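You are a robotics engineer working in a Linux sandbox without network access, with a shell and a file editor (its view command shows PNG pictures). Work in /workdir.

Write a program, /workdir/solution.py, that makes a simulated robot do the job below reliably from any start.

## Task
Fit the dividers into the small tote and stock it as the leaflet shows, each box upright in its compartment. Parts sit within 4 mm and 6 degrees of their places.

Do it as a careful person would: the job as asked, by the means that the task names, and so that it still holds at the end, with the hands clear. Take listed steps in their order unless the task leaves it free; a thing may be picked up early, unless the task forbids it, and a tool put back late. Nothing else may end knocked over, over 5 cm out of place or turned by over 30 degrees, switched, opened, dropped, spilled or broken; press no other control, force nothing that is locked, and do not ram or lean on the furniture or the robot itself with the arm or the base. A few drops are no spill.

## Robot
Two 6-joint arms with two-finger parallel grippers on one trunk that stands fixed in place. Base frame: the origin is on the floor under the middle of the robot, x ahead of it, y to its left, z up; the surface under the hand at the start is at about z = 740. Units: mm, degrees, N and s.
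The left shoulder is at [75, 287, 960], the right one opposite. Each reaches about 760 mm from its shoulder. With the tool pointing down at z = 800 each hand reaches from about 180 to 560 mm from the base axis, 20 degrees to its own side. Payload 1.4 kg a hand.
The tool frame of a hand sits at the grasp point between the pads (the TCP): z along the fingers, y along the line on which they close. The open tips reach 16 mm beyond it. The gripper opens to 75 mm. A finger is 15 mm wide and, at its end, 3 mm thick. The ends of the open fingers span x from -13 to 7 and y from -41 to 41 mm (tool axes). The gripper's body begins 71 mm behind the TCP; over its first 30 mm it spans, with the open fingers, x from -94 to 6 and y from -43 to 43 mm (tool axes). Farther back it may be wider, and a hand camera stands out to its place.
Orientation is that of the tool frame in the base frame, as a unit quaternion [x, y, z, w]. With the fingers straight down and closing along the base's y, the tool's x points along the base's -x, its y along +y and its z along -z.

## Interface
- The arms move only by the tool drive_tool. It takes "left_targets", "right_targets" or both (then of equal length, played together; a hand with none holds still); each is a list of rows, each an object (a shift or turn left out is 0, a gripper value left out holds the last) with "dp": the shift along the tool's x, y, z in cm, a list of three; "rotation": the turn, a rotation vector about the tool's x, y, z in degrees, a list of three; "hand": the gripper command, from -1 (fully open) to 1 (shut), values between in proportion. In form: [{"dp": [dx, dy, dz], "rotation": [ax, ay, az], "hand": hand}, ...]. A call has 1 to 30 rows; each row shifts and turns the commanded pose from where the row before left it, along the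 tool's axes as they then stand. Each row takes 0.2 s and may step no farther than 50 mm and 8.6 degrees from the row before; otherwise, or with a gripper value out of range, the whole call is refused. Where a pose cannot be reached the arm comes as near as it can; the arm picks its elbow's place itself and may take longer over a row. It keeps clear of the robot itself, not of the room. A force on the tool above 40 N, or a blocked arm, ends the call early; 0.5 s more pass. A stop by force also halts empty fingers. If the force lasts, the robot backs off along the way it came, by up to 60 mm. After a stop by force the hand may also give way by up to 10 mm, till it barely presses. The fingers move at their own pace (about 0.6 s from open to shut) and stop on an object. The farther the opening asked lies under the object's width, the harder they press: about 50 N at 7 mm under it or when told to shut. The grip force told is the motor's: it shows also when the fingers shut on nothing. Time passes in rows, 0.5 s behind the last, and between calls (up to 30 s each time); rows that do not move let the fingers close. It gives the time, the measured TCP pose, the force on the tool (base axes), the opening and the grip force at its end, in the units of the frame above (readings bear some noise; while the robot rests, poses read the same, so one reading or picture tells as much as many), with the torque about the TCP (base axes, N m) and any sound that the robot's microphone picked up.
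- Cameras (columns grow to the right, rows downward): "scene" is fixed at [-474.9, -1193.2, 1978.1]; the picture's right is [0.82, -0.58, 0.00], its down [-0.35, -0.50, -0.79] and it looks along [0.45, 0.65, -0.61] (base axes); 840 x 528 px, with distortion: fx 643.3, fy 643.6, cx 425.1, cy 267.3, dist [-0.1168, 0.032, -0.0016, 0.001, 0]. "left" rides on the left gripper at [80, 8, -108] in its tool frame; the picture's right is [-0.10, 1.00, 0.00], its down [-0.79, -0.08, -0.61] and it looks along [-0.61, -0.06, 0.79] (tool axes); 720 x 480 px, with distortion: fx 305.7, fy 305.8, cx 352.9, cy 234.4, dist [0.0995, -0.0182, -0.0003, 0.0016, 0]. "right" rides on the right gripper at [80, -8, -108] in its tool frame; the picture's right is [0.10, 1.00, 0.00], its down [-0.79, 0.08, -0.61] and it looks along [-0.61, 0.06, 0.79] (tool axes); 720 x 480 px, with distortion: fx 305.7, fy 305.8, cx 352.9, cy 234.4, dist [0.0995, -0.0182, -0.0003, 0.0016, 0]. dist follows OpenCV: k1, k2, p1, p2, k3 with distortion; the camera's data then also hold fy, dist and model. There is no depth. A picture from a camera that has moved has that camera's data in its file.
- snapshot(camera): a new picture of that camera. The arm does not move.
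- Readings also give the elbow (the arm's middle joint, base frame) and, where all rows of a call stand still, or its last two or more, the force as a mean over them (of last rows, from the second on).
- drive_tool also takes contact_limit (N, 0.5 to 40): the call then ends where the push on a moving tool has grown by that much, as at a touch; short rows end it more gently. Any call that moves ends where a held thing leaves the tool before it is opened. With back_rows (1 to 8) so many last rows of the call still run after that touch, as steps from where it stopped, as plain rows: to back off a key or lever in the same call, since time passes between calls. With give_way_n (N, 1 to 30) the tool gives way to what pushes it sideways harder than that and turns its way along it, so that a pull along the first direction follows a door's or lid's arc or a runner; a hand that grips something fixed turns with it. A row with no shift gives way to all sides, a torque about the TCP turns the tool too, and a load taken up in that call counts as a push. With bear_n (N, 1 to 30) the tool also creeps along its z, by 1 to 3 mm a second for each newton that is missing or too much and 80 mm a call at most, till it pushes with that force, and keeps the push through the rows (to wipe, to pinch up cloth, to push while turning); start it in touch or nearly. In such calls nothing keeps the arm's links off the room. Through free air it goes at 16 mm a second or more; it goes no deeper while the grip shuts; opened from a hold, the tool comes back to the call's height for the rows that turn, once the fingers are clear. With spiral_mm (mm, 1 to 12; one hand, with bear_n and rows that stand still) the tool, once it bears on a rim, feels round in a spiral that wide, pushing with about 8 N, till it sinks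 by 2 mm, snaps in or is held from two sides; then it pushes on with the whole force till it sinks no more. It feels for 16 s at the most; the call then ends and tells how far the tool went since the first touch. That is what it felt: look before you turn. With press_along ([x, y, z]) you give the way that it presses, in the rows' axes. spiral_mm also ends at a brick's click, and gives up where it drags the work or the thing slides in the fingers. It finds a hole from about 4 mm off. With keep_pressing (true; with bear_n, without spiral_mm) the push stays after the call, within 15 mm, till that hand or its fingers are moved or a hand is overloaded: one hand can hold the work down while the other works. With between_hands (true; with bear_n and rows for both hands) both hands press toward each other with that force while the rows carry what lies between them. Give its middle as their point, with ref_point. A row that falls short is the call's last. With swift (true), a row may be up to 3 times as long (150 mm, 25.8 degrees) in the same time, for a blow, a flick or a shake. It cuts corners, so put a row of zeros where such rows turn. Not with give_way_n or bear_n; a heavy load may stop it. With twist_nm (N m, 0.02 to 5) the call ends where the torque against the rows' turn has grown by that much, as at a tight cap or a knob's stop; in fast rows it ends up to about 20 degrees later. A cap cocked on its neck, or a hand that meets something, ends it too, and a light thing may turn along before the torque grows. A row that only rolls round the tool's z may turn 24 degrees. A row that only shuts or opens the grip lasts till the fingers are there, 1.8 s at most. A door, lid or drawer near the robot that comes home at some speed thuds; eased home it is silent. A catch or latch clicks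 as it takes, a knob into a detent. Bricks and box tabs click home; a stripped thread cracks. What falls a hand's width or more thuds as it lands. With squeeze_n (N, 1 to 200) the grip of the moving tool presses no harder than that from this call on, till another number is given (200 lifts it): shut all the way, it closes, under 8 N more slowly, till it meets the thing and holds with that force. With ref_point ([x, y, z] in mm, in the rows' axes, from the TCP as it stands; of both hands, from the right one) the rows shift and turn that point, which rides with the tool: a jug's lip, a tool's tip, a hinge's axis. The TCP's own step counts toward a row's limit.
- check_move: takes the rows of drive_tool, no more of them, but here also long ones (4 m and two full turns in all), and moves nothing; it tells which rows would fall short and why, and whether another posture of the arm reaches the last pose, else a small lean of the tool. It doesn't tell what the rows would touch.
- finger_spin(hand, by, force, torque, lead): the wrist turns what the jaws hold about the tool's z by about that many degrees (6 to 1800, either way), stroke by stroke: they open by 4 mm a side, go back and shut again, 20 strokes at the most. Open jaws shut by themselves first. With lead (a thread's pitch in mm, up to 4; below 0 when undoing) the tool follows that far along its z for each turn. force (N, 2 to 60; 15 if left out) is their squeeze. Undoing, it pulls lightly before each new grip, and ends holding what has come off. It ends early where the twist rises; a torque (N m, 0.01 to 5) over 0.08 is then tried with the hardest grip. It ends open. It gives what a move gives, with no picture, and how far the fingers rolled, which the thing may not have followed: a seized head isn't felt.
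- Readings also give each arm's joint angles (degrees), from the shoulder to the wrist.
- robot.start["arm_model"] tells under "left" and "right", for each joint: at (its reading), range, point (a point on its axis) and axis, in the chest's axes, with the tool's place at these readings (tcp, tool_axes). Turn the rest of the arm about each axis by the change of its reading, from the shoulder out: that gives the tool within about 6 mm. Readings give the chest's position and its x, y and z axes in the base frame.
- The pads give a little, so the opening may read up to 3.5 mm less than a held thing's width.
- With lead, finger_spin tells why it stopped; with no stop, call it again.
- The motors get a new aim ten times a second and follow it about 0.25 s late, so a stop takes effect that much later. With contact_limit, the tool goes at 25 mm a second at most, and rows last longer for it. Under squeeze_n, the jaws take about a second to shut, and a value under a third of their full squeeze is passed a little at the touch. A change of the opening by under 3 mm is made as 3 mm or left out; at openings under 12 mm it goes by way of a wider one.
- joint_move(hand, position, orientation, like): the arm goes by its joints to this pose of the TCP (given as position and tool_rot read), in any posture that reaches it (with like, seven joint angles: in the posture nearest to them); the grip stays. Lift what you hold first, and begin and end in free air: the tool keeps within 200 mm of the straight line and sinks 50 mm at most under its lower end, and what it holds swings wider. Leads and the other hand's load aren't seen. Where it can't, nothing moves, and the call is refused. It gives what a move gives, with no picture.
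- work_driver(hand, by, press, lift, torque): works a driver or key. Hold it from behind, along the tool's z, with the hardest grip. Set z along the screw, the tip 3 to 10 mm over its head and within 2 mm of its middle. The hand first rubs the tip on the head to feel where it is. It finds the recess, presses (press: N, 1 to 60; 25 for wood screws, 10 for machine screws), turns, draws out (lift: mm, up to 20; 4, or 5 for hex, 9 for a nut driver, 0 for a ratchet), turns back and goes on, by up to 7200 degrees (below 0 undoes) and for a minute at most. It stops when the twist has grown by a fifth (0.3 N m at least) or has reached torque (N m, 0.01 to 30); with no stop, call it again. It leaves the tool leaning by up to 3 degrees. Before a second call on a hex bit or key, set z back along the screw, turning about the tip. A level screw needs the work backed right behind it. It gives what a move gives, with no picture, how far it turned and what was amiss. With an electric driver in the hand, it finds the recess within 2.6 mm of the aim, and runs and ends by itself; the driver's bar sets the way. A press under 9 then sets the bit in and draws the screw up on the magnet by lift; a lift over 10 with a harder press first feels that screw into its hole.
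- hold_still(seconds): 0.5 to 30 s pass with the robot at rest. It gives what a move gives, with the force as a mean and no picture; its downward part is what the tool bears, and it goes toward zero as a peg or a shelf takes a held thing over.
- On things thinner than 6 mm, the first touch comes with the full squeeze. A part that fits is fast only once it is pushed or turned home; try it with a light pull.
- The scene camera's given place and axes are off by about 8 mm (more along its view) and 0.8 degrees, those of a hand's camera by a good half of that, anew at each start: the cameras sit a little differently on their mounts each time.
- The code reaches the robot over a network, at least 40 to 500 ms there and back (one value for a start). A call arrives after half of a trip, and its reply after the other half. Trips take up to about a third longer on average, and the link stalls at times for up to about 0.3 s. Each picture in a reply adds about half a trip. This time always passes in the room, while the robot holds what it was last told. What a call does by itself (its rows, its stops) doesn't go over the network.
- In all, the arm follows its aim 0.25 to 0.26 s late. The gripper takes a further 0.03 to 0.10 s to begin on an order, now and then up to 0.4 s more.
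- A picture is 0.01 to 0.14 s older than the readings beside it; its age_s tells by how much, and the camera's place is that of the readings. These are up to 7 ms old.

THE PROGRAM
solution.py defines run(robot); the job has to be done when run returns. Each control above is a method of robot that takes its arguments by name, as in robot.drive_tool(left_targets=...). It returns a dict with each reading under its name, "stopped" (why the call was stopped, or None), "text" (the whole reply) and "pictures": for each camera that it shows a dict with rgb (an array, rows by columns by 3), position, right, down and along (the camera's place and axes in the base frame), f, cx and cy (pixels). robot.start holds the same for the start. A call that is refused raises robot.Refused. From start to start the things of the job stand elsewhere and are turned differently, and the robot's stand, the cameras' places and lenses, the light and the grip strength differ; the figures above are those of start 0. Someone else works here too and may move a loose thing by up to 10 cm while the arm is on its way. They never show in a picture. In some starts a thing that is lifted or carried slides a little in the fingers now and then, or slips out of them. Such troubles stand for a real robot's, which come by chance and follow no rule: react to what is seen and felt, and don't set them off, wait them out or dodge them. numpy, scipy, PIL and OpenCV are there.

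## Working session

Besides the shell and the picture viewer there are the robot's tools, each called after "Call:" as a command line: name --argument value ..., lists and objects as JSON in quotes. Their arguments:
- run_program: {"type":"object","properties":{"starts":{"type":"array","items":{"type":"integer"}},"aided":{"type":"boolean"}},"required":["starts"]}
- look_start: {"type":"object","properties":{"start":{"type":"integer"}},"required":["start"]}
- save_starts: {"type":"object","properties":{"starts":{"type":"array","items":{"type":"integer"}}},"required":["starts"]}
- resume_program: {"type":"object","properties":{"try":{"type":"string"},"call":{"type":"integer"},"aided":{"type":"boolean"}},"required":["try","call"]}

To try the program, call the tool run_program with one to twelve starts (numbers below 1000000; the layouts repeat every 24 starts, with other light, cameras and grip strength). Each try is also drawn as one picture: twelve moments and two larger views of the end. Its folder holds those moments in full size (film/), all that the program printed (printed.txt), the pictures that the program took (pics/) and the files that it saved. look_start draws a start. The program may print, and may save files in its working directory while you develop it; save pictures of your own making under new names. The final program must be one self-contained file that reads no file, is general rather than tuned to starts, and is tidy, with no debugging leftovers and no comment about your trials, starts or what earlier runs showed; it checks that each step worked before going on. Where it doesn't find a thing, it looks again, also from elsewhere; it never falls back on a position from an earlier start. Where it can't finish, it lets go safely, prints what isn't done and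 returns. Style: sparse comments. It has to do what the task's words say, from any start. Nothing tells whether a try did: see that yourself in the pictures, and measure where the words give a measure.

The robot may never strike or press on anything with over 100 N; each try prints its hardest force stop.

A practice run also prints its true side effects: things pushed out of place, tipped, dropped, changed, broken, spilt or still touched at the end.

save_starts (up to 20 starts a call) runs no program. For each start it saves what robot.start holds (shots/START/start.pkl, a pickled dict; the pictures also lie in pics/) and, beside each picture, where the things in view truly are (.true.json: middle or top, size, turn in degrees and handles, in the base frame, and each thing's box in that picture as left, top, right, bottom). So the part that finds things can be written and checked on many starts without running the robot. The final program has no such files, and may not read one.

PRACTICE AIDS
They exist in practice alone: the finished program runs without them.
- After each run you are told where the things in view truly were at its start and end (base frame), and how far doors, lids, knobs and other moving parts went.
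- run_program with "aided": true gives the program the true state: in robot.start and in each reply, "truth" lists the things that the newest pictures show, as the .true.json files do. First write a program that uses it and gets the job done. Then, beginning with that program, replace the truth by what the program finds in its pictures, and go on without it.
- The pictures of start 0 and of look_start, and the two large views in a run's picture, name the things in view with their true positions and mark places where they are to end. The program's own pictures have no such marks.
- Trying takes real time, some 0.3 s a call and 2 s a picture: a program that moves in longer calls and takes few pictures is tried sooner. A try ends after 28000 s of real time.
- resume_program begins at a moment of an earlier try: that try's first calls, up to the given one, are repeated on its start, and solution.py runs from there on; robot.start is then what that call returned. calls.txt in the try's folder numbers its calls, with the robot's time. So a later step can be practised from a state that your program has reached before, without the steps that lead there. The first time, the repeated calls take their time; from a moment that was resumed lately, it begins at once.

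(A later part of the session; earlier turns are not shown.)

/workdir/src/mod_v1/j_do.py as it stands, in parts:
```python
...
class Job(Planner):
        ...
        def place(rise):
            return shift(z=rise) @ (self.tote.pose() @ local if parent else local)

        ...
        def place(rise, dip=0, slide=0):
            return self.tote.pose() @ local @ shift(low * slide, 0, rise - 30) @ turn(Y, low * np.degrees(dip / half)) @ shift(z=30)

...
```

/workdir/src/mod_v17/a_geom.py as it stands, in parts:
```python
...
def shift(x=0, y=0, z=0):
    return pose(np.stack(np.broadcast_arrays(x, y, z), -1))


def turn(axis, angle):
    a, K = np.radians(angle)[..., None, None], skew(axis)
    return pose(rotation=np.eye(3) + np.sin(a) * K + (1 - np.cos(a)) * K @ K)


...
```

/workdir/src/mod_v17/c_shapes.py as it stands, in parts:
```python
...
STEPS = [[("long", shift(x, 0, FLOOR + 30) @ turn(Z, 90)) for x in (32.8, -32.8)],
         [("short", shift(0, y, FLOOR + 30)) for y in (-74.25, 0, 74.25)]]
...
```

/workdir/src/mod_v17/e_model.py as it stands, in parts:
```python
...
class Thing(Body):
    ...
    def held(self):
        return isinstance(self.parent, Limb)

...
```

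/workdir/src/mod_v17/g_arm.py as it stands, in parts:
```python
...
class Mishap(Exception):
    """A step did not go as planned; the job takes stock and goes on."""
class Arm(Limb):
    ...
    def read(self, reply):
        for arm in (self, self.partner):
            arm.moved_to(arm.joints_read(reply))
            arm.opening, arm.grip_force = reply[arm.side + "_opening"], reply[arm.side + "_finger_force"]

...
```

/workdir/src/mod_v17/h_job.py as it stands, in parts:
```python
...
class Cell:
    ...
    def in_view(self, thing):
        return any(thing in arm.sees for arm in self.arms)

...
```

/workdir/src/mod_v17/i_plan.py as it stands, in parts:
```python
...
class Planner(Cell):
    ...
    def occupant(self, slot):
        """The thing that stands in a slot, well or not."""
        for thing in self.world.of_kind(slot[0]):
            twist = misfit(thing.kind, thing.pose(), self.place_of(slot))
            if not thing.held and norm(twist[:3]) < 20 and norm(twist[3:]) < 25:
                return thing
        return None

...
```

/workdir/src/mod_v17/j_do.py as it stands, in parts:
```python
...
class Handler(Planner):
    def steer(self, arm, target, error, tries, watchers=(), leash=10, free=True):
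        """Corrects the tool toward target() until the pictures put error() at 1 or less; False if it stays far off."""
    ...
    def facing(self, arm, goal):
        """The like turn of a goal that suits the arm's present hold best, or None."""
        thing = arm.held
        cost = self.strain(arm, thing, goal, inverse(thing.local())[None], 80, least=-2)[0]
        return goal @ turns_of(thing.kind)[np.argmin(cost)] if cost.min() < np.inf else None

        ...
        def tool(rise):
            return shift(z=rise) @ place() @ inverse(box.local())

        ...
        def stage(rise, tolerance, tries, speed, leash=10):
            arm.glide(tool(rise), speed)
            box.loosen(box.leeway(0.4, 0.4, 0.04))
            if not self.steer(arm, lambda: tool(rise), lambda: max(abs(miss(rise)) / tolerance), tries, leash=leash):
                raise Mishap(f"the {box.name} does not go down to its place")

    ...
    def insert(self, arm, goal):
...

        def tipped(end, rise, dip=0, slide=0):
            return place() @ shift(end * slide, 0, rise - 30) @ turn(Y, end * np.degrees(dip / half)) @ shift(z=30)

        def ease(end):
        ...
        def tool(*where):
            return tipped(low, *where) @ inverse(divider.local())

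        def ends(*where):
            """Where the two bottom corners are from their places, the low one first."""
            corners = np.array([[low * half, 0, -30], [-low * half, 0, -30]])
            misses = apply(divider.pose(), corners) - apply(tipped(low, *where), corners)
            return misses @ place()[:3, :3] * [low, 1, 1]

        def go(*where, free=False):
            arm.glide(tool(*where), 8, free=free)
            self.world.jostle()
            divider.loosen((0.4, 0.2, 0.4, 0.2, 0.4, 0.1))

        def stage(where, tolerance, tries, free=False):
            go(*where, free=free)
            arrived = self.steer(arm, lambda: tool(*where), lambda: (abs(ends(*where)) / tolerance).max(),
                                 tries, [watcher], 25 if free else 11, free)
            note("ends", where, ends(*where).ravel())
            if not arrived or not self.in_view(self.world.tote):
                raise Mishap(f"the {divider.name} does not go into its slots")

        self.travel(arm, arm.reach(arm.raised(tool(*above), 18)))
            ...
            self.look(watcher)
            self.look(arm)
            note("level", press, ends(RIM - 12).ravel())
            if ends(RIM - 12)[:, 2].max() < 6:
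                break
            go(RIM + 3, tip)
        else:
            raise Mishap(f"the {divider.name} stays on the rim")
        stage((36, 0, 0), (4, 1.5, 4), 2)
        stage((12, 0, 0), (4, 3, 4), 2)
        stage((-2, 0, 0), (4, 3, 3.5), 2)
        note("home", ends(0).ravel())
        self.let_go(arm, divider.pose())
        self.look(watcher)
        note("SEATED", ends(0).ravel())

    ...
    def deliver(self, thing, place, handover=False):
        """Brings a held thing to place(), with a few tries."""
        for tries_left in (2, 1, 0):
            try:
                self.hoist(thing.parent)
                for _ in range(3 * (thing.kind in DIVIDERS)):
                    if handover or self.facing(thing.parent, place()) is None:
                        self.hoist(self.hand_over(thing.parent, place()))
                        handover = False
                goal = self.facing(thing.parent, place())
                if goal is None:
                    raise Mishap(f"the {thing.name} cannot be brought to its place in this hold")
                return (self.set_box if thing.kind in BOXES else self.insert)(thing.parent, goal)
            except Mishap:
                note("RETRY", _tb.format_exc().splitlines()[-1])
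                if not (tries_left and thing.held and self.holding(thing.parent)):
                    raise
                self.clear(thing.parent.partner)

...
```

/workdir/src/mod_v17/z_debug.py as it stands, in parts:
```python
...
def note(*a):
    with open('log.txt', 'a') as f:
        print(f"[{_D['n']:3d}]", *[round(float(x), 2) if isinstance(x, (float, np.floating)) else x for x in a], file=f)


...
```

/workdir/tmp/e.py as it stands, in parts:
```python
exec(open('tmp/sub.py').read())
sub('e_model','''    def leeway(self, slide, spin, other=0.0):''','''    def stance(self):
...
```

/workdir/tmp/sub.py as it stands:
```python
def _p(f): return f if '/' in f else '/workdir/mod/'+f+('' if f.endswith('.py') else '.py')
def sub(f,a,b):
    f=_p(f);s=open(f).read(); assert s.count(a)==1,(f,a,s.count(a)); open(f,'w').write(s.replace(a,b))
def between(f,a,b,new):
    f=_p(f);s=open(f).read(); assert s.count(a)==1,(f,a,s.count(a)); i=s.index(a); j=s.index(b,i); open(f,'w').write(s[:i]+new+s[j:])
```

View /workdir/tmp/m.png

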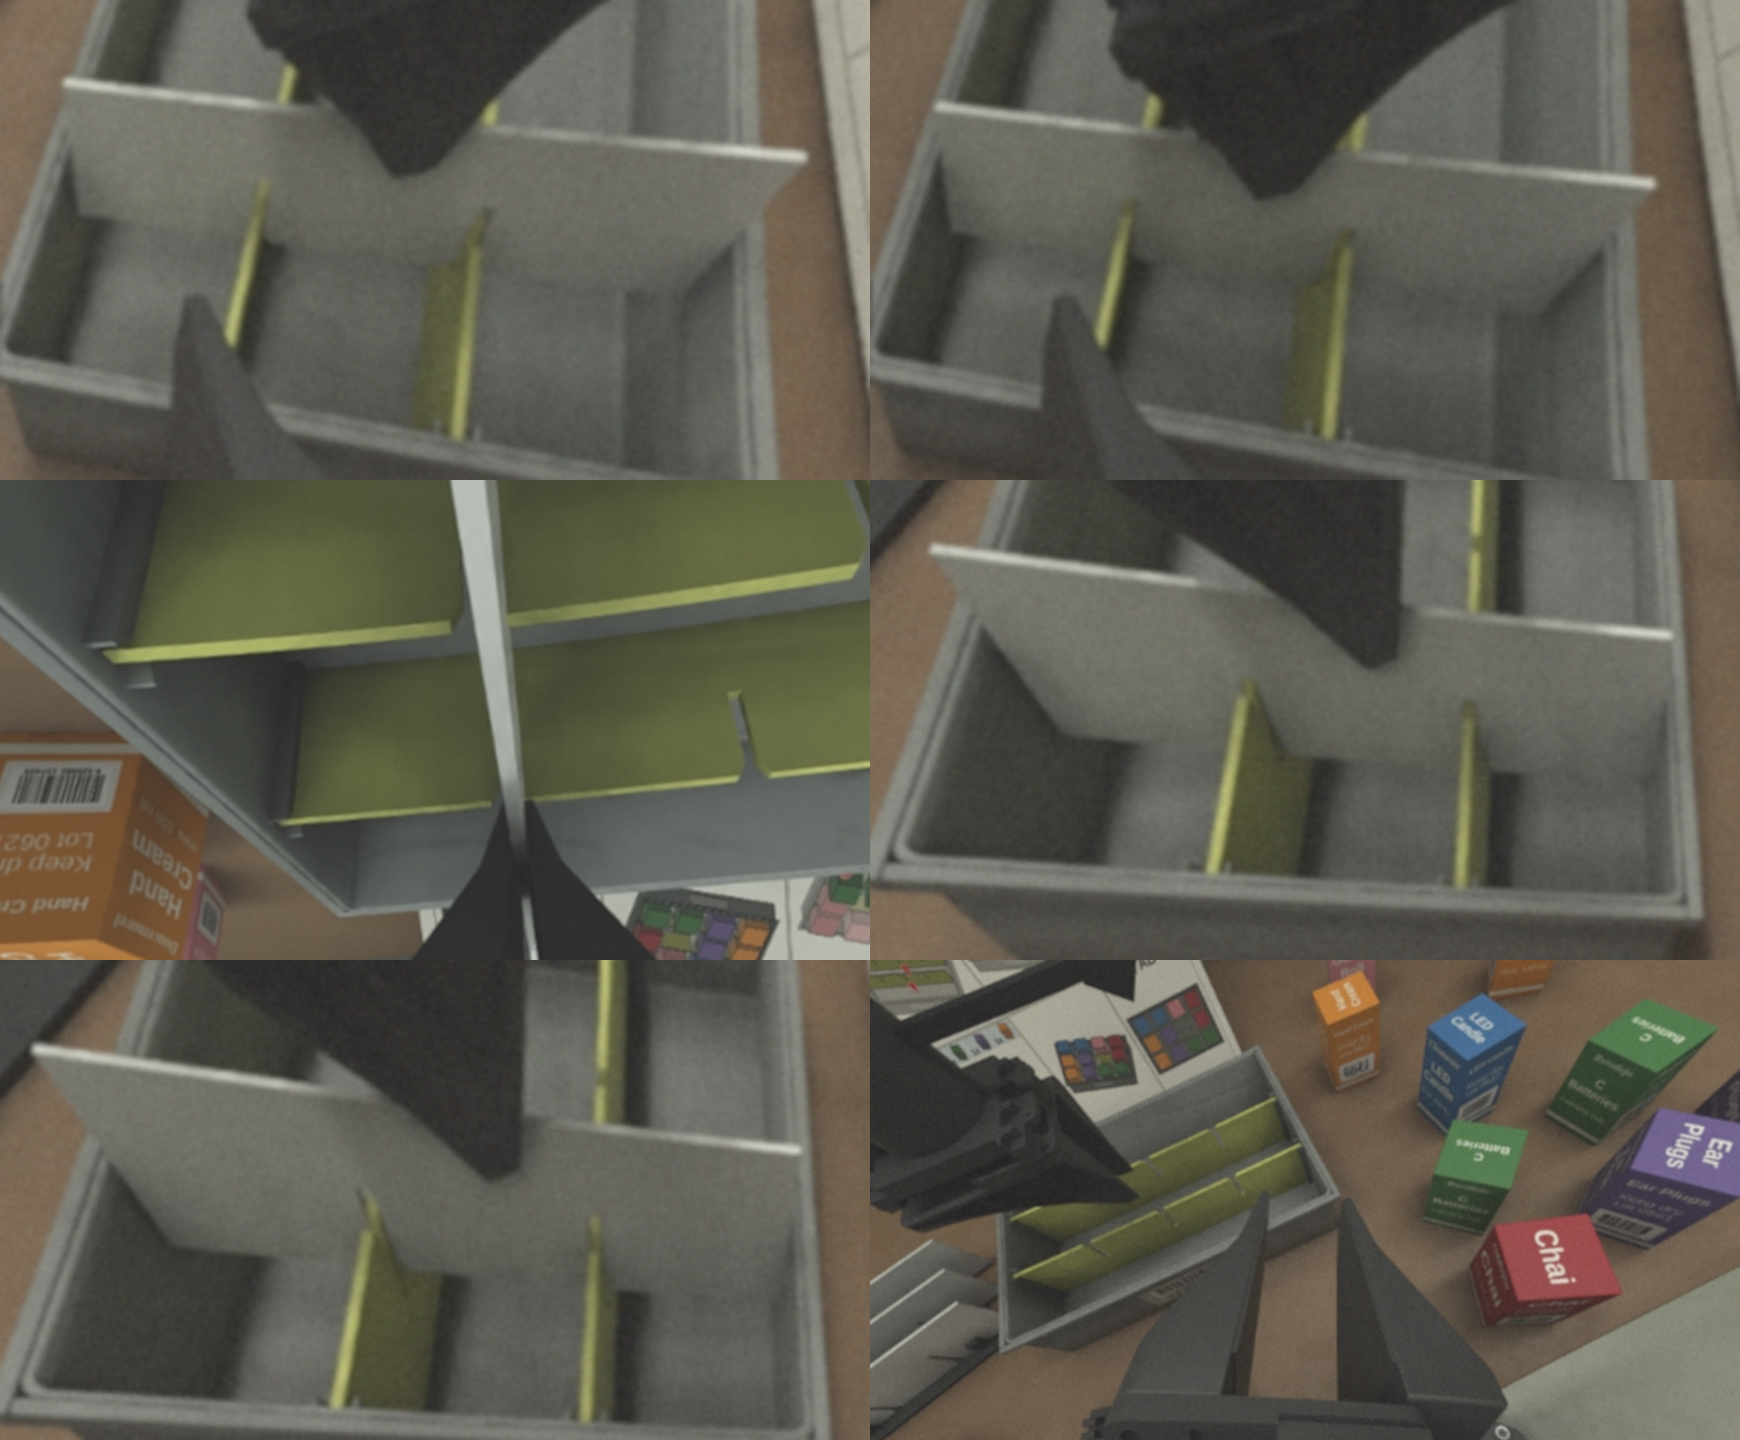

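```bash
cd /workdir; cat > tmp/e1.py <<'E'
exec(open('tmp/sub.py').read())
sub('j_do','''        def tipped(end, rise, dip=0, slide=0):
            return place() @ shift(end * slide, 0, rise - 30) @ turn(Y, end * np.degrees(dip / half)) @ shift(z=30)
''','''        def tipped(end, rise, dip=0, slide=0, aside=0):
            return place() @ shift(end * slide, aside, rise - 30) @ turn(Y, end * np.degrees(dip / half)) @ shift(z=30)
''')
sub('j_do','''        def stage(where, tolerance, tries, free=False):
            go(*where, free=free)
            arrived = self.steer(arm, lambda: tool(*where), lambda: (abs(ends(*where)) / tolerance).max(),
                                 tries, [watcher], 25 if free else 11, free)
            note("ends", where, ends(*where).ravel())
            if not arrived or not self.in_view(self.world.tote):
                raise Mishap(f"the {divider.name} does not go into its slots")
''','''        def stage(where, tolerance, tries, free=False, needed=True):
            go(*where, free=free)
            arrived = self.steer(arm, lambda: tool(*where), lambda: (abs(ends(*where)) / tolerance).max(),
                                 tries, [watcher], 25 if free else 11, free)
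            note("ends", where, ends(*where).ravel())
            if needed and not arrived or not self.in_view(self.world.tote):
                raise Mishap(f"the {divider.name} does not go into its slots")
            return arrived
''')
sub('j_do','''        stage((36, 0, 0), (4, 1.5, 4), 2)
        stage((12, 0, 0), (4, 3, 4), 2)
        stage((-2, 0, 0), (4, 3, 3.5), 2)
''','''        for aside in (0, 3, -3, 5, -5):  # it may catch beside the slots of the dividers that it crosses
            stage((36, 0, 0, aside), (4, 1.5, 4), 2)
            if stage((12, 0, 0, aside), (4, 3, 4), 2, needed=aside == -5):
                break
        stage((-2, 0, 0, aside), (4, 3, 3.5), 2)
''')
sub('j_do','''                    if handover or self.facing(thing.parent, place()) is None:''','''                    if handover and tries_left or self.facing(thing.parent, place()) is None:''')
E
python tmp/e1.py; cat build.sh final.sh; cat mod/z_debug.py | sed -n 1,102p
```

```text
#!/bin/bash
cd /workdir; cat mod/[a-y]_*.py $1 mod/z_debug.py > solution.py; python -c "import ast;ast.parse(open('solution.py').read())"; wc -l solution.py
#!/bin/bash
# the clean build
cd /workdir; cat mod/[a-y]_*.py | grep -v '^ *note(\|^ *self\.notes' | python -c "
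import sys;s=sys.stdin.read().rstrip('\n')+'\n';open('${1:-solution.py}','w').write(s)
import ast;ast.parse(s)"; wc -l ${1:-solution.py}


# ---------------------------------------------------------------- development only
import time as _time, pickle as _pickle, traceback as _tb, os as _os
np.set_printoptions(precision=2, suppress=True, linewidth=220)
_NAMES = {'small tote': 'tote', 'long divider': 'long', 'short divider': 'short', 'candle bulb box': 'blue', 'gauze box': 'pink', 'loose tea box': 'red', 'hand cream box': 'orange', 'ear plug box': 'purple', 'small battery box': 'green'}
_D = dict(n=0, t0=_time.time(), calls=[], job=None, truth=None, sim=0)


def note(*a):
    with open('log.txt', 'a') as f:
        print(f"[{_D['n']:3d}]", *[round(float(x), 2) if isinstance(x, (float, np.floating)) else x for x in a], file=f)


def _overlay(world, arm, view, ag):
    im = np.clip(view.rgb, 0, 255).astype(np.uint8)
    cs, _ = cv2.findContours(view.covered.astype(np.uint8), cv2.RETR_LIST, cv2.CHAIN_APPROX_NONE); cv2.drawContours(im, cs, -1, (255, 0, 255), 1)
    for t, e in world.in_sight(arm, view, world.things).items():
        T = inverse(arm.camera.pose()) @ t.pose(); uv = view.lens.pixels(apply(T, e[:, 0])); o = view.edge_offsets(T, e, 2)[0]
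        for p, k in zip(uv, o): cv2.circle(im, tuple((p * 16).round().astype(int)), 12, (0, 255, 0) if abs(k) < .9 else (255, 0, 0), -1, cv2.LINE_AA, 4)
        cv2.putText(im, f"{t.kind[:3]}{ag.get(t, -1):.2f}", tuple(uv.mean(0).astype(int)), 0, .4, (255, 255, 0))
    return im


_see = World.see


def _see_logged(self, arm, picture):
    self.notes = []
    t = _time.time()
    ag = _see(self, arm, picture)
    _D['n'] += 1
    note('  see', arm.side[0], round(_time.time() - t, 1), ' '.join(f'{k.kind[:3]}{"*" if k.parent in self.arms else ""}{v:.2f}' for k, v in ag.items()))
    for k in self.notes:
        if k[-1] is not False and k[-1] is not np.False_ and k[0] != 'shade' or k[0] == 'review': note('       ', *k)
    if _os.path.exists('log.txt'):
        cv2.imwrite(f"v{_D['n']:03d}.jpg", _overlay(self, arm, arm.view, ag)[..., ::-1], [1, 88])
    return ag


World.see = _see_logged


def _body(x):
    return _pickle.dumps(x, 3)[2:-1]


class _Recorder:
    def __init__(self, robot):
        self.robot, self.start, self.Refused = robot, robot.start, robot.Refused

    def __getattr__(self, name):
        def call(**k):
            try: r = getattr(self.robot, name)(**k)
            except self.Refused as e:
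                note('REFUSED', name, e); raise
            _D['calls'].append(name)
            _D['file'].write(_body((name, k, r)) + b'a')
            _D['sim'] = r.get('time', _D['sim'])
            if r.get('stopped'): note('STOPPED', r['stopped'])
            snd = [l for l in r.get('text', '').split('\n') if 'sound' in l.lower() or 'hear' in l.lower()]
            if snd: note('SOUND', snd)
            return r
        return call


_run = run
_init = Job.__init__


def _init2(self, robot):
    _D['job'] = self
    _init(self, robot)


Job.__init__ = _init2


def _report():
    if not _D["job"].world.of_kind("tote"): return
    job = _D['job']
    for t in job.world.things:
        if t.parent is job.world.tote: note('FINAL', t.kind, to_twist(t.local()))
    note('FINAL tote', to_twist(job.world.tote.pose()))


def run(robot):
    cv2.setNumThreads(1)
    _D['file'] = open('log.pkl', 'wb')
    _D['file'].write(b'\x80\x03}' + _body('start') + _body(robot.start) + b's' + _body('calls') + b']')
    try:
        _run(_Recorder(robot))
        _report()
    except Exception:
        note(_tb.format_exc())
        print(_tb.format_exc()[-500:])
    finally:
        print('pictures', _D['n'], 'calls', len(_D['calls']), 'sim', _D['sim'], 'real', round(_time.time() - _D['t0']))
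        _D['file'].write(b's.')
        _D['file'].close()
        import resource
        note('MEMORY', resource.getrusage(0).ru_maxrss // 1024, 'cpu', round(_time.process_time()))
```

```bash
cd /workdir; cat > tmp/inj.py <<'E'

_insert = Handler.insert
_INJ = [0, 4.5, -5]
def _ins(self, arm, goal):
    if arm.held.kind == "short":
        k = sum(self.occupant(s) is not None for s in STEPS[1])
        note("INJECT", _INJ[k]); goal = goal @ shift(y=_INJ[k])
    return _insert(self, arm, goal)
Handler.insert = _ins
del STEPS[2:]
E
./build.sh tmp/inj.py
```

```text
2552 solution.py
```

Call:
run_program --starts '[266,241,243,245]' --aided true

```text
start 266: the program ran to its end; ended at 1099 s after 369 calls; force stops 0; side effects: none; picture: runs/043_start266/film.png
truly, at the start (base frame, mm): small tote middle [528.0, 96.0, 775.0], turned -95.0 degrees; long divider middle [298.0, 194.0, 776.0], turned -108.0 degrees; long divider middle [340.0, 180.0, 776.0], turned -108.0 degrees; short divider middle [488.0, 389.0, 776.0], turned -77.0 degrees; short divider middle [531.0, 399.0, 776.0], turned -77.0 degrees; short divider middle [573.0, 409.0, 776.0], turned -77.0 degrees; candle bulb box middle [471.0, -211.0, 788.0], turned -179.0 degrees; candle bulb box middle [378.0, 392.0, 788.0], turned 147.0 degrees; gauze box middle [696.0, -220.0, 787.0], turned 68.0 degrees; loose tea box middle [285.0, -128.0, 786.0], turned 155.0 degrees; hand cream box middle [590.0, -158.0, 784.0], turned -11.0 degrees; ear plug box middle [302.0, -242.0, 783.0], turned 121.0 degrees; loose tea box middle [394.0, 529.0, 786.0], turned -85.0 degrees; hand cream box middle [581.0, -363.0, 784.0], turned 54.0 degrees; ear plug box middle [308.0,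 -344.0, 783.0], turned 135.0 degrees; small battery box middle [391.0, -296.0, 782.0], turned 7.0 degrees
truly, at the end (base frame, mm): small tote middle [530.0, 97.0, 775.0], turned -95.0 degrees; long divider middle [498.0, 99.0, 774.0], turned -95.0 degrees; long divider middle [563.0, 93.0, 774.0], turned -95.0 degrees; short divider middle [537.0, 171.0, 774.0], turned -5.0 degrees; short divider middle [530.0, 97.0, 774.0], turned -5.0 degrees; short divider middle [524.0, 23.0, 774.0], turned -5.0 degrees; candle bulb box middle [471.0, -211.0, 788.0], turned -179.0 degrees; candle bulb box middle [378.0, 392.0, 788.0], turned 147.0 degrees; gauze box middle [696.0, -220.0, 787.0], turned 68.0 degrees; loose tea box middle [285.0, -128.0, 786.0], turned 155.0 degrees; hand cream box middle [590.0, -158.0, 784.0], turned -11.0 degrees; ear plug box middle [302.0, -242.0, 783.0], turned 121.0 degrees; loose tea box middle [394.0, 529.0, 786.0], turned -85.0 degrees; hand cream box middle [581.0, -363.0, 784.0], turned 54.0 degrees; ear plug box middle [308.0, -344.0, 783.0], turned 135.0 degrees; small battery box middle [391.0, -296.0, 782.0], turned 7.0 degrees
the short divider is not where it was
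Not in place: blue box, blue box, pink box, red box, orange box, purple box, red box, orange box, purple box, green box, green box
pictures 175 calls 369 sim 1099.1 real 1112

start 241: the program ran to its end; ended at 990 s after 338 calls; force stops 0; side effects: none; picture: runs/043_start241/film.png
truly, at the start (base frame, mm): small tote middle [533.0, 65.0, 775.0], turned -87.0 degrees; long divider middle [316.0, -25.0, 776.0], turned -93.0 degrees; long divider middle [360.0, -28.0, 776.0], turned -93.0 degrees; short divider middle [503.0, 396.0, 776.0], turned -89.0 degrees; short divider middle [547.0, 396.0, 776.0], turned -89.0 degrees; short divider middle [591.0, 397.0, 776.0], turned -89.0 degrees; candle bulb box middle [471.0, -272.0, 788.0], turned 108.0 degrees; candle bulb box middle [396.0, 317.0, 788.0], turned -174.0 degrees; gauze box middle [596.0, -209.0, 787.0], turned -127.0 degrees; loose tea box middle [358.0, -236.0, 786.0], turned 114.0 degrees; hand cream box middle [588.0, -348.0, 784.0], turned 13.0 degrees; ear plug box middle [481.0, -374.0, 783.0], turned 109.0 degrees; loose tea box middle [283.0, 203.0, 786.0], turned -74.0 degrees; hand cream box middle [475.0, -185.0, 784.0], turned 49.0 degrees; ear plug box middle [385.0, -336.0, 783.0], turned 174.0 degrees; small battery box middle [739.0, -371.0, 782.0], turned -97.0 degrees
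truly, at the end (base frame, mm): small tote middle [535.0, 63.0, 775.0], turned -87.0 degrees; long divider middle [502.0, 61.0, 774.0], turned -87.0 degrees; long divider middle [568.0, 64.0, 774.0], turned -87.0 degrees; short divider middle [532.0, 136.0, 774.0], turned -177.0 degrees; short divider middle [538.0, -11.0, 774.0], turned -177.0 degrees; short divider middle [535.0, 63.0, 774.0], turned -177.0 degrees; candle bulb box middle [471.0, -272.0, 788.0], turned 108.0 degrees; candle bulb box middle [396.0, 317.0, 788.0], turned -174.0 degrees; gauze box middle [596.0, -209.0, 787.0], turned -127.0 degrees; loose tea box middle [358.0, -236.0, 786.0], turned 114.0 degrees; hand cream box middle [588.0, -348.0, 784.0], turned 13.0 degrees; ear plug box middle [481.0, -374.0, 783.0], turned 109.0 degrees; loose tea box middle [283.0, 203.0, 786.0], turned -74.0 degrees; hand cream box middle [475.0, -185.0, 784.0], turned 49.0 degrees; ear plug box middle [385.0, -336.0, 783.0], turned 174.0 degrees; small battery box middle [739.0, -371.0, 782.0], turned -97.0 degrees
out of the left arm's reach
Not in place: blue box, blue box, pink box, red box, orange box, purple box, red box, orange box, purple box, green box, green box
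pictures 155 calls 338 sim 990.0 real 945

start 243: the program ran to its end; ended at 959 s after 318 calls; force stops 0; side effects: none; picture: runs/043_start243/film.png
truly, at the start (base frame, mm): small tote middle [467.0, -51.0, 775.0], turned -77.0 degrees; long divider middle [230.0, -91.0, 776.0], turned -79.0 degrees; long divider middle [273.0, -83.0, 776.0], turned -79.0 degrees; short divider middle [410.0, 251.0, 776.0], turned -89.0 degrees; short divider middle [454.0, 252.0, 776.0], turned -89.0 degrees; short divider middle [498.0, 253.0, 776.0], turned -89.0 degrees; candle bulb box middle [250.0, -335.0, 788.0], turned 117.0 degrees; candle bulb box middle [564.0, 211.0, 788.0], turned -107.0 degrees; gauze box middle [453.0, -553.0, 787.0], turned -13.0 degrees; loose tea box middle [301.0, -436.0, 786.0], turned -158.0 degrees; hand cream box middle [566.0, -445.0, 784.0], turned 20.0 degrees; ear plug box middle [292.0, -584.0, 783.0], turned 127.0 degrees; loose tea box middle [290.0, 237.0, 786.0], turned 61.0 degrees; hand cream box middle [489.0, -282.0, 784.0], turned -55.0 degrees; ear plug box middle [221.0, -429.0, 783.0], turned -168.0 degrees; small battery box middle [429.0, -439.0, 782.0], turned 133.0 degrees
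truly, at the end (base frame, mm): small tote middle [468.0, -50.0, 775.0], turned -77.0 degrees; long divider middle [500.0, -44.0, 774.0], turned -77.0 degrees; long divider middle [436.0, -58.0, 774.0], turned 103.0 degrees; short divider middle [484.0, -123.0, 774.0], turned -167.0 degrees; short divider middle [452.0, 21.0, 774.0], turned 12.0 degrees; short divider middle [468.0, -51.0, 774.0], turned 13.0 degrees; candle bulb box middle [250.0, -335.0, 788.0], turned 117.0 degrees; candle bulb box middle [564.0, 211.0, 788.0], turned -107.0 degrees; gauze box middle [453.0, -553.0, 787.0], turned -13.0 degrees; loose tea box middle [301.0, -436.0, 786.0], turned -158.0 degrees; hand cream box middle [566.0, -445.0, 784.0], turned 20.0 degrees; ear plug box middle [292.0, -584.0, 783.0], turned 127.0 degrees; loose tea box middle [290.0, 237.0, 786.0], turned 61.0 degrees; hand cream box middle [489.0, -282.0, 784.0], turned -55.0 degrees; ear plug box middle [221.0, -429.0, 783.0], turned -168.0 degrees; small battery box middle [429.0, -439.0, 782.0], turned 133.0 degrees
Not in place: blue box, blue box, pink box, red box, orange box, purple box, red box, orange box, purple box, green box, green box
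pictures 157 calls 318 sim 958.9 real 967

start 245: the program ran to its end; ended at 1000 s after 322 calls; force stops 0; side effects: none; picture: runs/043_start245/film.png
truly, at the start (base frame, mm): small tote middle [455.0, 41.0, 775.0], turned 94.0 degrees; long divider middle [245.0, -16.0, 776.0], turned -80.0 degrees; long divider middle [288.0, -8.0, 776.0], turned -80.0 degrees; short divider middle [467.0, 337.0, 776.0], turned -68.0 degrees; short divider middle [508.0, 353.0, 776.0], turned -68.0 degrees; short divider middle [548.0, 369.0, 776.0], turned -68.0 degrees; candle bulb box middle [311.0, -328.0, 788.0], turned 28.0 degrees; candle bulb box middle [264.0, 224.0, 788.0], turned 147.0 degrees; gauze box middle [605.0, -380.0, 787.0], turned 44.0 degrees; loose tea box middle [244.0, -437.0, 786.0], turned 142.0 degrees; hand cream box middle [513.0, -208.0, 784.0], turned -117.0 degrees; ear plug box middle [426.0, -484.0, 783.0], turned 20.0 degrees; loose tea box middle [291.0, 365.0, 786.0], turned -119.0 degrees; hand cream box middle [419.0, -197.0, 784.0], turned 39.0 degrees; ear plug box middle [419.0, -336.0, 783.0], turned 94.0 degrees; small battery box middle [635.0, -261.0, 782.0], turned -65.0 degrees
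truly, at the end (base frame, mm): small tote middle [454.0, 41.0, 775.0], turned 94.0 degrees; long divider middle [421.0, 38.0, 774.0], turned -86.0 degrees; long divider middle [486.0, 44.0, 774.0], turned -86.0 degrees; short divider middle [460.0, -33.0, 774.0], turned 5.0 degrees; short divider middle [454.0, 41.0, 774.0], turned 5.0 degrees; short divider middle [448.0, 116.0, 774.0], turned 5.0 degrees; candle bulb box middle [311.0, -328.0, 788.0], turned 28.0 degrees; candle bulb box middle [264.0, 224.0, 788.0], turned 147.0 degrees; gauze box middle [605.0, -380.0, 787.0], turned 44.0 degrees; loose tea box middle [244.0, -437.0, 786.0], turned 142.0 degrees; hand cream box middle [513.0, -208.0, 784.0], turned -117.0 degrees; ear plug box middle [426.0, -484.0, 783.0], turned 20.0 degrees; loose tea box middle [291.0, 365.0, 786.0], turned -119.0 degrees; hand cream box middle [419.0, -197.0, 784.0], turned 39.0 degrees; ear plug box middle [419.0, -336.0, 783.0], turned 94.0 degrees; small battery box middle [635.0, -261.0, 782.0], turned -65.0 degrees
Not in place: blue box, blue box, pink box, red box, orange box, purple box, red box, orange box, purple box, green box, green box
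pictures 158 calls 322 sim 1000.3 real 1020
```

```bash
cd /workdir; for r in runs/043*; do echo == $r; grep -n "INJECT\|ends (36\|ends (12\|ends (-2\|RETRY\|MISHAP\|SEATED\|CORRECT\|HANDOVER" $r/log.txt | awk '/INJECT/{f=1} f' | cut -c1-150; done; grep -B12 -A6 MISHAP runs/043_start241/log.txt | cut -c1-200
```

```text
== runs/043_start241
185:[ 71] INJECT 0
211:[ 85] ends (36, 0, 0, 0) [ 1.39 -0.9   1.96  1.39 -0.71  2.01]
215:[ 87] ends (12, 0, 0, 0) [ 1.23 -0.03  0.7   1.23 -0.43  1.53]
219:[ 89] ends (-2, 0, 0, 0) [ 1.51 -0.54  1.66  1.52 -1.5   1.58]
223:[ 91] SEATED [ 0.48 -0.3  -0.28  0.48 -0.73 -0.15]
232:[ 95] INJECT 4.5
262:[111] ends (36, 0, 0, 0) [1.19 0.3  3.02 1.19 0.02 2.72]
266:[113] ends (12, 0, 0, 0) [ 1.44 -1.74 17.74  1.45 -0.12 16.55]
270:[115] ends (36, 0, 0, 3) [ 0.8  -0.81 -0.16  0.8  -0.63  0.35]
274:[117] ends (12, 0, 0, 3) [ 1.37 -2.58 17.75  1.38 -0.99 16.29]
278:[119] ends (36, 0, 0, -3) [ 0.38 -1.12  1.08  0.39 -0.9   1.86]
282:[121] ends (12, 0, 0, -3) [ 1.28 -1.47  2.61  1.28 -1.5   2.38]
286:[123] ends (-2, 0, 0, -3) [ 0.14 -2.09  1.31  0.14 -2.08  2.32]
290:[125] SEATED [ 0.05 -4.9  -0.47  0.05 -5.09 -0.27]
299:[129] INJECT -5
321:[141] ends (36, 0, 0, 0) [ 0.56  0.58  1.84  0.56 -0.61  1.66]
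325:[143] ends (12, 0, 0, 0) [ 1.49 -1.58 18.35  1.5  -0.78 16.3 ]
333:[147] ends (36, 0, 0, 3) [0.36 0.28 1.17 0.36 0.15 1.32]
337:[149] ends (12, 0, 0, 3) [0.84 1.41 1.25 0.84 1.07 1.68]
341:[151] ends (-2, 0, 0, 3) [1.09 1.07 1.96 1.09 0.97 1.92]
345:[153] SEATED [ 0.47  4.17 -0.53  0.47  4.17 -0.3 ]
== runs/043_start243
227:[ 68] INJECT 0
249:[ 80] ends (36, 0, 0, 0) [-1.09 -0.79  0.19 -1.09 -0.23  0.06]
253:[ 82] ends (12, 0, 0, 0) [-1.61  0.26 -0.7  -1.61 -0.   -0.73]
257:[ 84] ends (-2, 0, 0, 0) [ 0.15 -0.17  3.13  0.15  0.65  2.42]
261:[ 86] SEATED [ 0.5  -0.3  -0.32  0.5   0.05  0.08]
271:[ 90] INJECT 4.5
302:[108] ends (36, 0, 0, 0) [ 1.22 -0.26 -0.    1.22 -0.29  0.39]
309:[112] ends (12, 0, 0, 0) [ 1.16 -3.76 -0.03  1.16 -3.56  0.08]
316:[116] ends (-2, 0, 0, 0) [ 1.4  -3.55  3.05  1.4  -3.41  3.02]
320:[118] SEATED [ 0.69 -3.98 -0.27  0.69 -3.84 -0.43]
331:[123] INJECT -5
356:[137] ends (36, 0, 0, 0) [ 1.17 -0.43  0.17  1.17 -0.51  0.01]
360:[139] ends (12, 0, 0, 0) [ 1.52 -3.13 18.53  1.53 -1.23 17.49]
364:[141] ends (36, 0, 0, 3) [ 0.21 -1.08 -0.4   0.21 -0.09 -0.08]
368:[143] ends (12, 0, 0, 3) [ 1.23 -4.12 18.31  1.24 -2.69 16.98]
372:[145] ends (36, 0, 0, -3) [ 1.12  0.38 -1.77  1.12  0.94 -1.11]
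376:[147] ends (12, 0, 0, -3) [ 1.15 -1.91 18.45  1.17  0.33 17.42]
380:[149] ends (36, 0, 0, 5) [-0.26 -0.36 -0.83 -0.26  0.25 -0.89]
385:[151] ends (12, 0, 0, 5) [-0.06 -0.62  0.93 -0.06 -0.09  1.13]
389:[153] ends (-2, 0, 0, 5) [ 0.58 -0.99  2.62  0.59 -0.2   2.57]
393:[155] SEATED [ 0.05  4.02 -0.43  0.06  4.65 -0.16]
== runs/043_start245
160:[ 63] INJECT 0
193:[ 79] ends (36, 0, 0, 0) [ 1.64  0.06  1.33  1.64 -0.09  1.9 ]
199:[ 81] ends (12, 0, 0, 0) [0.17 0.06 1.03 0.17 0.23 1.09]
203:[ 83] ends (-2, 0, 0, 0) [ 1.21 -1.22  1.46  1.21 -0.86  1.47]
207:[ 85] SEATED [ 0.55 -1.09 -0.47  0.55 -0.93 -0.23]
217:[ 89] INJECT 4.5
253:[103] ends (36, 0, 0, 0) [-0.27  0.08  0.22 -0.26 -0.76 -0.46]
257:[105] ends (12, 0, 0, 0) [ 0.7  -1.98 18.    0.71 -1.09 16.53]
264:[107] ends (36, 0, 0, 3) [-0.66 -0.82 -1.9  -0.66 -0.48 -2.34]
271:[109] ends (12, 0, 0, 3) [ 1.15 -3.03 18.75  1.16 -2.38 16.63]
278:[111] ends (36, 0, 0, -3) [-0.24  0.9  -1.56 -0.23  0.05 -1.77]
283:[113] ends (12, 0, 0, -3) [-0.43 -0.28 -0.31 -0.43 -0.76 -1.24]
287:[115] ends (-2, 0, 0, -3) [-0.51 -0.4   2.51 -0.51 -0.81  1.85]
293:[117] SEATED [-0.63 -5.03 -0.41 -0.63 -5.36 -0.14]
308:[122] INJECT -5
340:[136] ends (36, 0, 0, 0) [-1.01  0.98 -1.77 -1.01  0.41 -1.11]
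344:[138] ends (12, 0, 0, 0) [-0.76  0.11 17.13 -0.76 -0.51 16.79]
350:[140] ends (36, 0, 0, 3) [ 0.92 -0.73 -2.47  0.92 -1.05 -2.04]
355:[142] ends (12, 0, 0, 3) [ 1.51 -1.12 19.55  1.52 -2.45 18.16]
360:[144] ends (36, 0, 0, -3) [ 1.22 -0.75 -3.64  1.22 -1.   -3.79]
365:[146] ends (12, 0, 0, -3) [ 2.22 -1.21 20.82  2.24 -2.18 17.96]
374:[150] ends (36, 0, 0, 5) [-0.62 -0.92 -1.5  -0.62 -0.51 -2.09]
378:[152] ends (12, 0, 0, 5) [-0.57  0.58 -2.2  -0.57 -0.27 -2.75]
384:[154] ends (-2, 0, 0, 5) [-0.33  1.03  1.44 -0.33 -0.04  1.41]
389:[156] SEATED [-0.54  5.4  -0.19 -0.53  4.74 -0.01]
== runs/043_start266
284:[ 74] INJECT 0
316:[ 92] ends (36, 0, 0, 0) [1.16 0.05 2.39 1.16 0.57 2.36]
320:[ 94] ends (12, 0, 0, 0) [ 1.41 -0.47 -0.27  1.41 -0.1   0.18]
324:[ 96] ends (-2, 0, 0, 0) [ 0.95 -0.59  1.7   0.96 -0.15  1.56]
328:[ 98] SEATED [ 0.07 -0.63 -0.1   0.07 -0.42 -0.26]
346:[102] INJECT 4.5
380:[114] RETRY <run_path>.Mishap: the short divider does not go into its slots
385:[115] INJECT 4.5
420:[131] ends (36, 0, 0, 0) [-0.86  0.55 -2.28 -0.86  0.27 -2.52]
426:[133] ends (12, 0, 0, 0) [-1.65  0.06 16.29 -1.65 -0.6  17.62]
430:[135] ends (36, 0, 0, 3) [-1.26  0.86 -2.27 -1.26  0.58 -2.55]
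436:[137] ends (12, 0, 0, 3) [-1.87  0.38 16.18 -1.86 -0.02 17.96]
440:[139] ends (36, 0, 0, -3) [-1.61 -0.27 -1.02 -1.61  0.28 -1.11]
444:[141] ends (12, 0, 0, -3) [-1.29 -0.81 -0.15 -1.29 -1.7  -0.13]
450:[143] ends (-2, 0, 0, -3) [-1.53 -0.99  1.65 -1.53 -1.38  2.29]
454:[145] SEATED [-0.61 -3.74 -0.38 -0.61 -3.82 -0.49]
467:[149] INJECT -5
497:[161] ends (36, 0, 0, 0) [ 1.42 -0.72  0.36  1.42 -0.39  0.34]
503:[163] ends (12, 0, 0, 0) [ 1.66 -0.8  17.89  1.67 -0.27 16.  ]
515:[167] ends (36, 0, 0, 3) [ 1.23 -0.71 -0.22  1.23 -0.57  0.03]
520:[169] ends (12, 0, 0, 3) [ 1.    1.24 -1.31  1.01  0.77 -0.66]
524:[171] ends (-2, 0, 0, 3) [1.43 1.56 2.19 1.43 0.95 2.08]
528:[173] SEATED [ 0.59  4.73 -0.3   0.6   4.37 -0.24]
[ 56] home [-0.59  0.55  0.43 -0.59  0.8   0.29]
[ 57]   see l 1.5 pur0.86 gre0.89 pin1.00 tot0.98 lea1.00 ora1.00 red0.88 lon0.99 lon0.94 blu0.78
[ 58]   see r 1.4 pin0.75 tot0.98 lea1.00 sho0.79 ora0.88 red0.85 sho0.88 lon0.98 lon0.97 blu0.67 sho0.69
[ 58] SEATED [-0.01  0.5  -0.23 -0.01  0.41  0.01]
[ 58] DRAG short left 2.52 [ -2.   0.  23.   0. 180.   0.] [486.03 411.94 775.96]
[ 59]   see l 0.7 tot0.87 lea1.00 blu1.00 red0.84 sho0.71 sho0.94 sho0.91
[ 60]   see l 0.9 lea1.00 blu1.00 red0.80 sho0.78 sho0.96 sho0.96
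[ 61]   see l 1.1 lea1.00 blu1.00 red0.62 sho0.75 sho0.89 sho0.90
[ 61] steer 0.24 [ 0.49  0.44 -0.39 -0.04 -0.01  0.05]
[ 61] grip 2.2
[ 61] dragged [ 0.  0. -0.  0.  0. -0.] [-17.89 -19.49  -0.     0.    -0.   -20.31]
[ 62]   see l 1.2 lea1.00 blu1.00 red0.82 sho0.74 sho0.85 sho0.92
[ 62] MISHAP out of the left arm's reach 
[ 63]   see l 1.4 blu1.00 sho0.78 sho1.00 sho0.94
[ 63]         review short 0.63 0.36 109 0.75 0.46 [0.9 2.8 0.  0.  0.  0. ] False False
[ 63]         review short 0.63 0.36 109 0.73 0.54 [1.7 2.8 0.  0.  0.  0. ] False False
[ 63]         review short 0.63 0.36 109 1.0 1.0 [-0.1  1.2  0.   2.4  0.   0. ] True True
[ 63] DRAG short left 2.6 [ -2.   0.  23.   0. 180.   0.] [521.23 392.13 776.  ]
[ 64]   see l 0.6 lea1.00 blu0.99 red0.84 sho0.93 sho0.96 sho0.78
```

```bash
cd /workdir; cat > tmp/e2.py <<'E'
exec(open('tmp/sub.py').read())
sub('j_do','''            if stage((12, 0, 0, aside), (4, 3, 4), 2, needed=aside == -5):
                break
''','''            if stage((12, 0, 0, aside), (4, 3, 4), 2, needed=False):
                break
        else:
            raise Mishap(f"the {divider.name} sticks halfway down")
''')
E
python tmp/e2.py; ./final.sh; python tmp/unused.py solution.py; cp -r mod src/mod_v18; cp solution.py src/final_v18.py; md5sum solution.py; diff src/final_v17.py solution.py; grep -n "#" solution.py; grep -n "open(\|truth\|_tb\|note(" solution.py; head -20 solution.py
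```

```text
2411 solution.py
unused def run
attrs never read set()
globals used once ['run']
705c7672a06f930a0b2f6cb03510a053  solution.py
2112,2113c2112,2113
<         def tipped(end, rise, dip=0, slide=0):
<             return place() @ shift(end * slide, 0, rise - 30) @ turn(Y, end * np.degrees(dip / half)) @ shift(z=30)
---
>         def tipped(end, rise, dip=0, slide=0, aside=0):
>             return place() @ shift(end * slide, aside, rise - 30) @ turn(Y, end * np.degrees(dip / half)) @ shift(z=30)
2135c2135
<         def stage(where, tolerance, tries, free=False):
---
>         def stage(where, tolerance, tries, free=False, needed=True):
2139c2139
<             if not arrived or not self.in_view(self.world.tote):
---
>             if needed and not arrived or not self.in_view(self.world.tote):
2140a2141
>             return arrived
2158,2160c2159,2165
<         stage((36, 0, 0), (4, 1.5, 4), 2)
<         stage((12, 0, 0), (4, 3, 4), 2)
<         stage((-2, 0, 0), (4, 3, 3.5), 2)
---
>         for aside in (0, 3, -3, 5, -5):  # it may catch beside the slots of the dividers that it crosses
>             stage((36, 0, 0, aside), (4, 1.5, 4), 2)
>             if stage((12, 0, 0, aside), (4, 3, 4), 2, needed=False):
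>                 break
>         else:
>             raise Mishap(f"the {divider.name} sticks halfway down")
>         stage((-2, 0, 0, aside), (4, 3, 3.5), 2)
2211c2216
<                     if handover or self.facing(thing.parent, place()) is None:
---
>                     if handover and tries_left or self.facing(thing.parent, place()) is None:
20:# ---------------------------------------------------------------- geometry
87:# ---------------------------------------------------------------- the arms' build
95:# What the robot keeps clear of by its own readings: its plate, its column and the arms' feet.
169:# ---------------------------------------------------------------- shapes
184:        self.edges = np.array(rows)  # point, direction and the normals of the two faces
185:        self.ranges = np.tile([0, 800], (len(rows), 1))  # from how far each shows clearly
186:        self.skin, self.marks = (np.array(points, float).reshape(-1, 2, 3) for points in (skin, marks))  # with normals
196:BEVEL = (0.4, 0.4, 0.5)  # how much smaller a box looks for its rounded edges
249:    # From near, the groove in the rim is sharp and the rounded inner edge is not.
280:# The leaflet's plan in the tote's frame (x away from the robot, y to its left), in its order of steps.
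319:# ---------------------------------------------------------------- pictures
452:# ---------------------------------------------------------------- what is known of the arms and the things
671:# ---------------------------------------------------------------- seeing
705:        self.recent, self.dropped = [], {}  # views since something was last lost; where things left the fingers
817:        axes = range(2 if things[-1].rides else 3)  # upright edges in the tote lie in the dark
1080:        if tint == "white":  # so are the tote, the leaflet and the lettering
1340:# ---------------------------------------------------------------- moving
1343:SAG = 1.4 * FRICTION * [0, 1, 1, 0, 0, 0]  # by how much shoulder and elbow may hang on their way
1517:# ---------------------------------------------------------------- going places and looking
1647:# ---------------------------------------------------------------- planning
1734:        if self.world.over_tote(T[:3, 3]):  # an outstretched arm is unsteady
1927:# ---------------------------------------------------------------- handling
1981:        self.setbacks.append((arm, tool))  # until the hand has got there
2159:        for aside in (0, 3, -3, 5, -5):  # it may catch beside the slots of the dividers that it crosses
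2267:# ---------------------------------------------------------------- the job
"""Fits the dividers into the small tote and stocks it as the leaflet shows.

Units are mm and degrees. Poses are 4x4 matrices; a twist is (shift, rotation vector).
One Kalman filter holds the errors of both arms and the poses of all things; each
picture of a hand camera corrects it by fitting the things' edges.
"""
import collections
import contextlib
import copy
import itertools

import cv2
import numpy as np
from scipy.spatial.transform import Rotation

RNG = np.random.default_rng(0)
X, Y, Z = np.eye(3)


# ---------------------------------------------------------------- geometry
```

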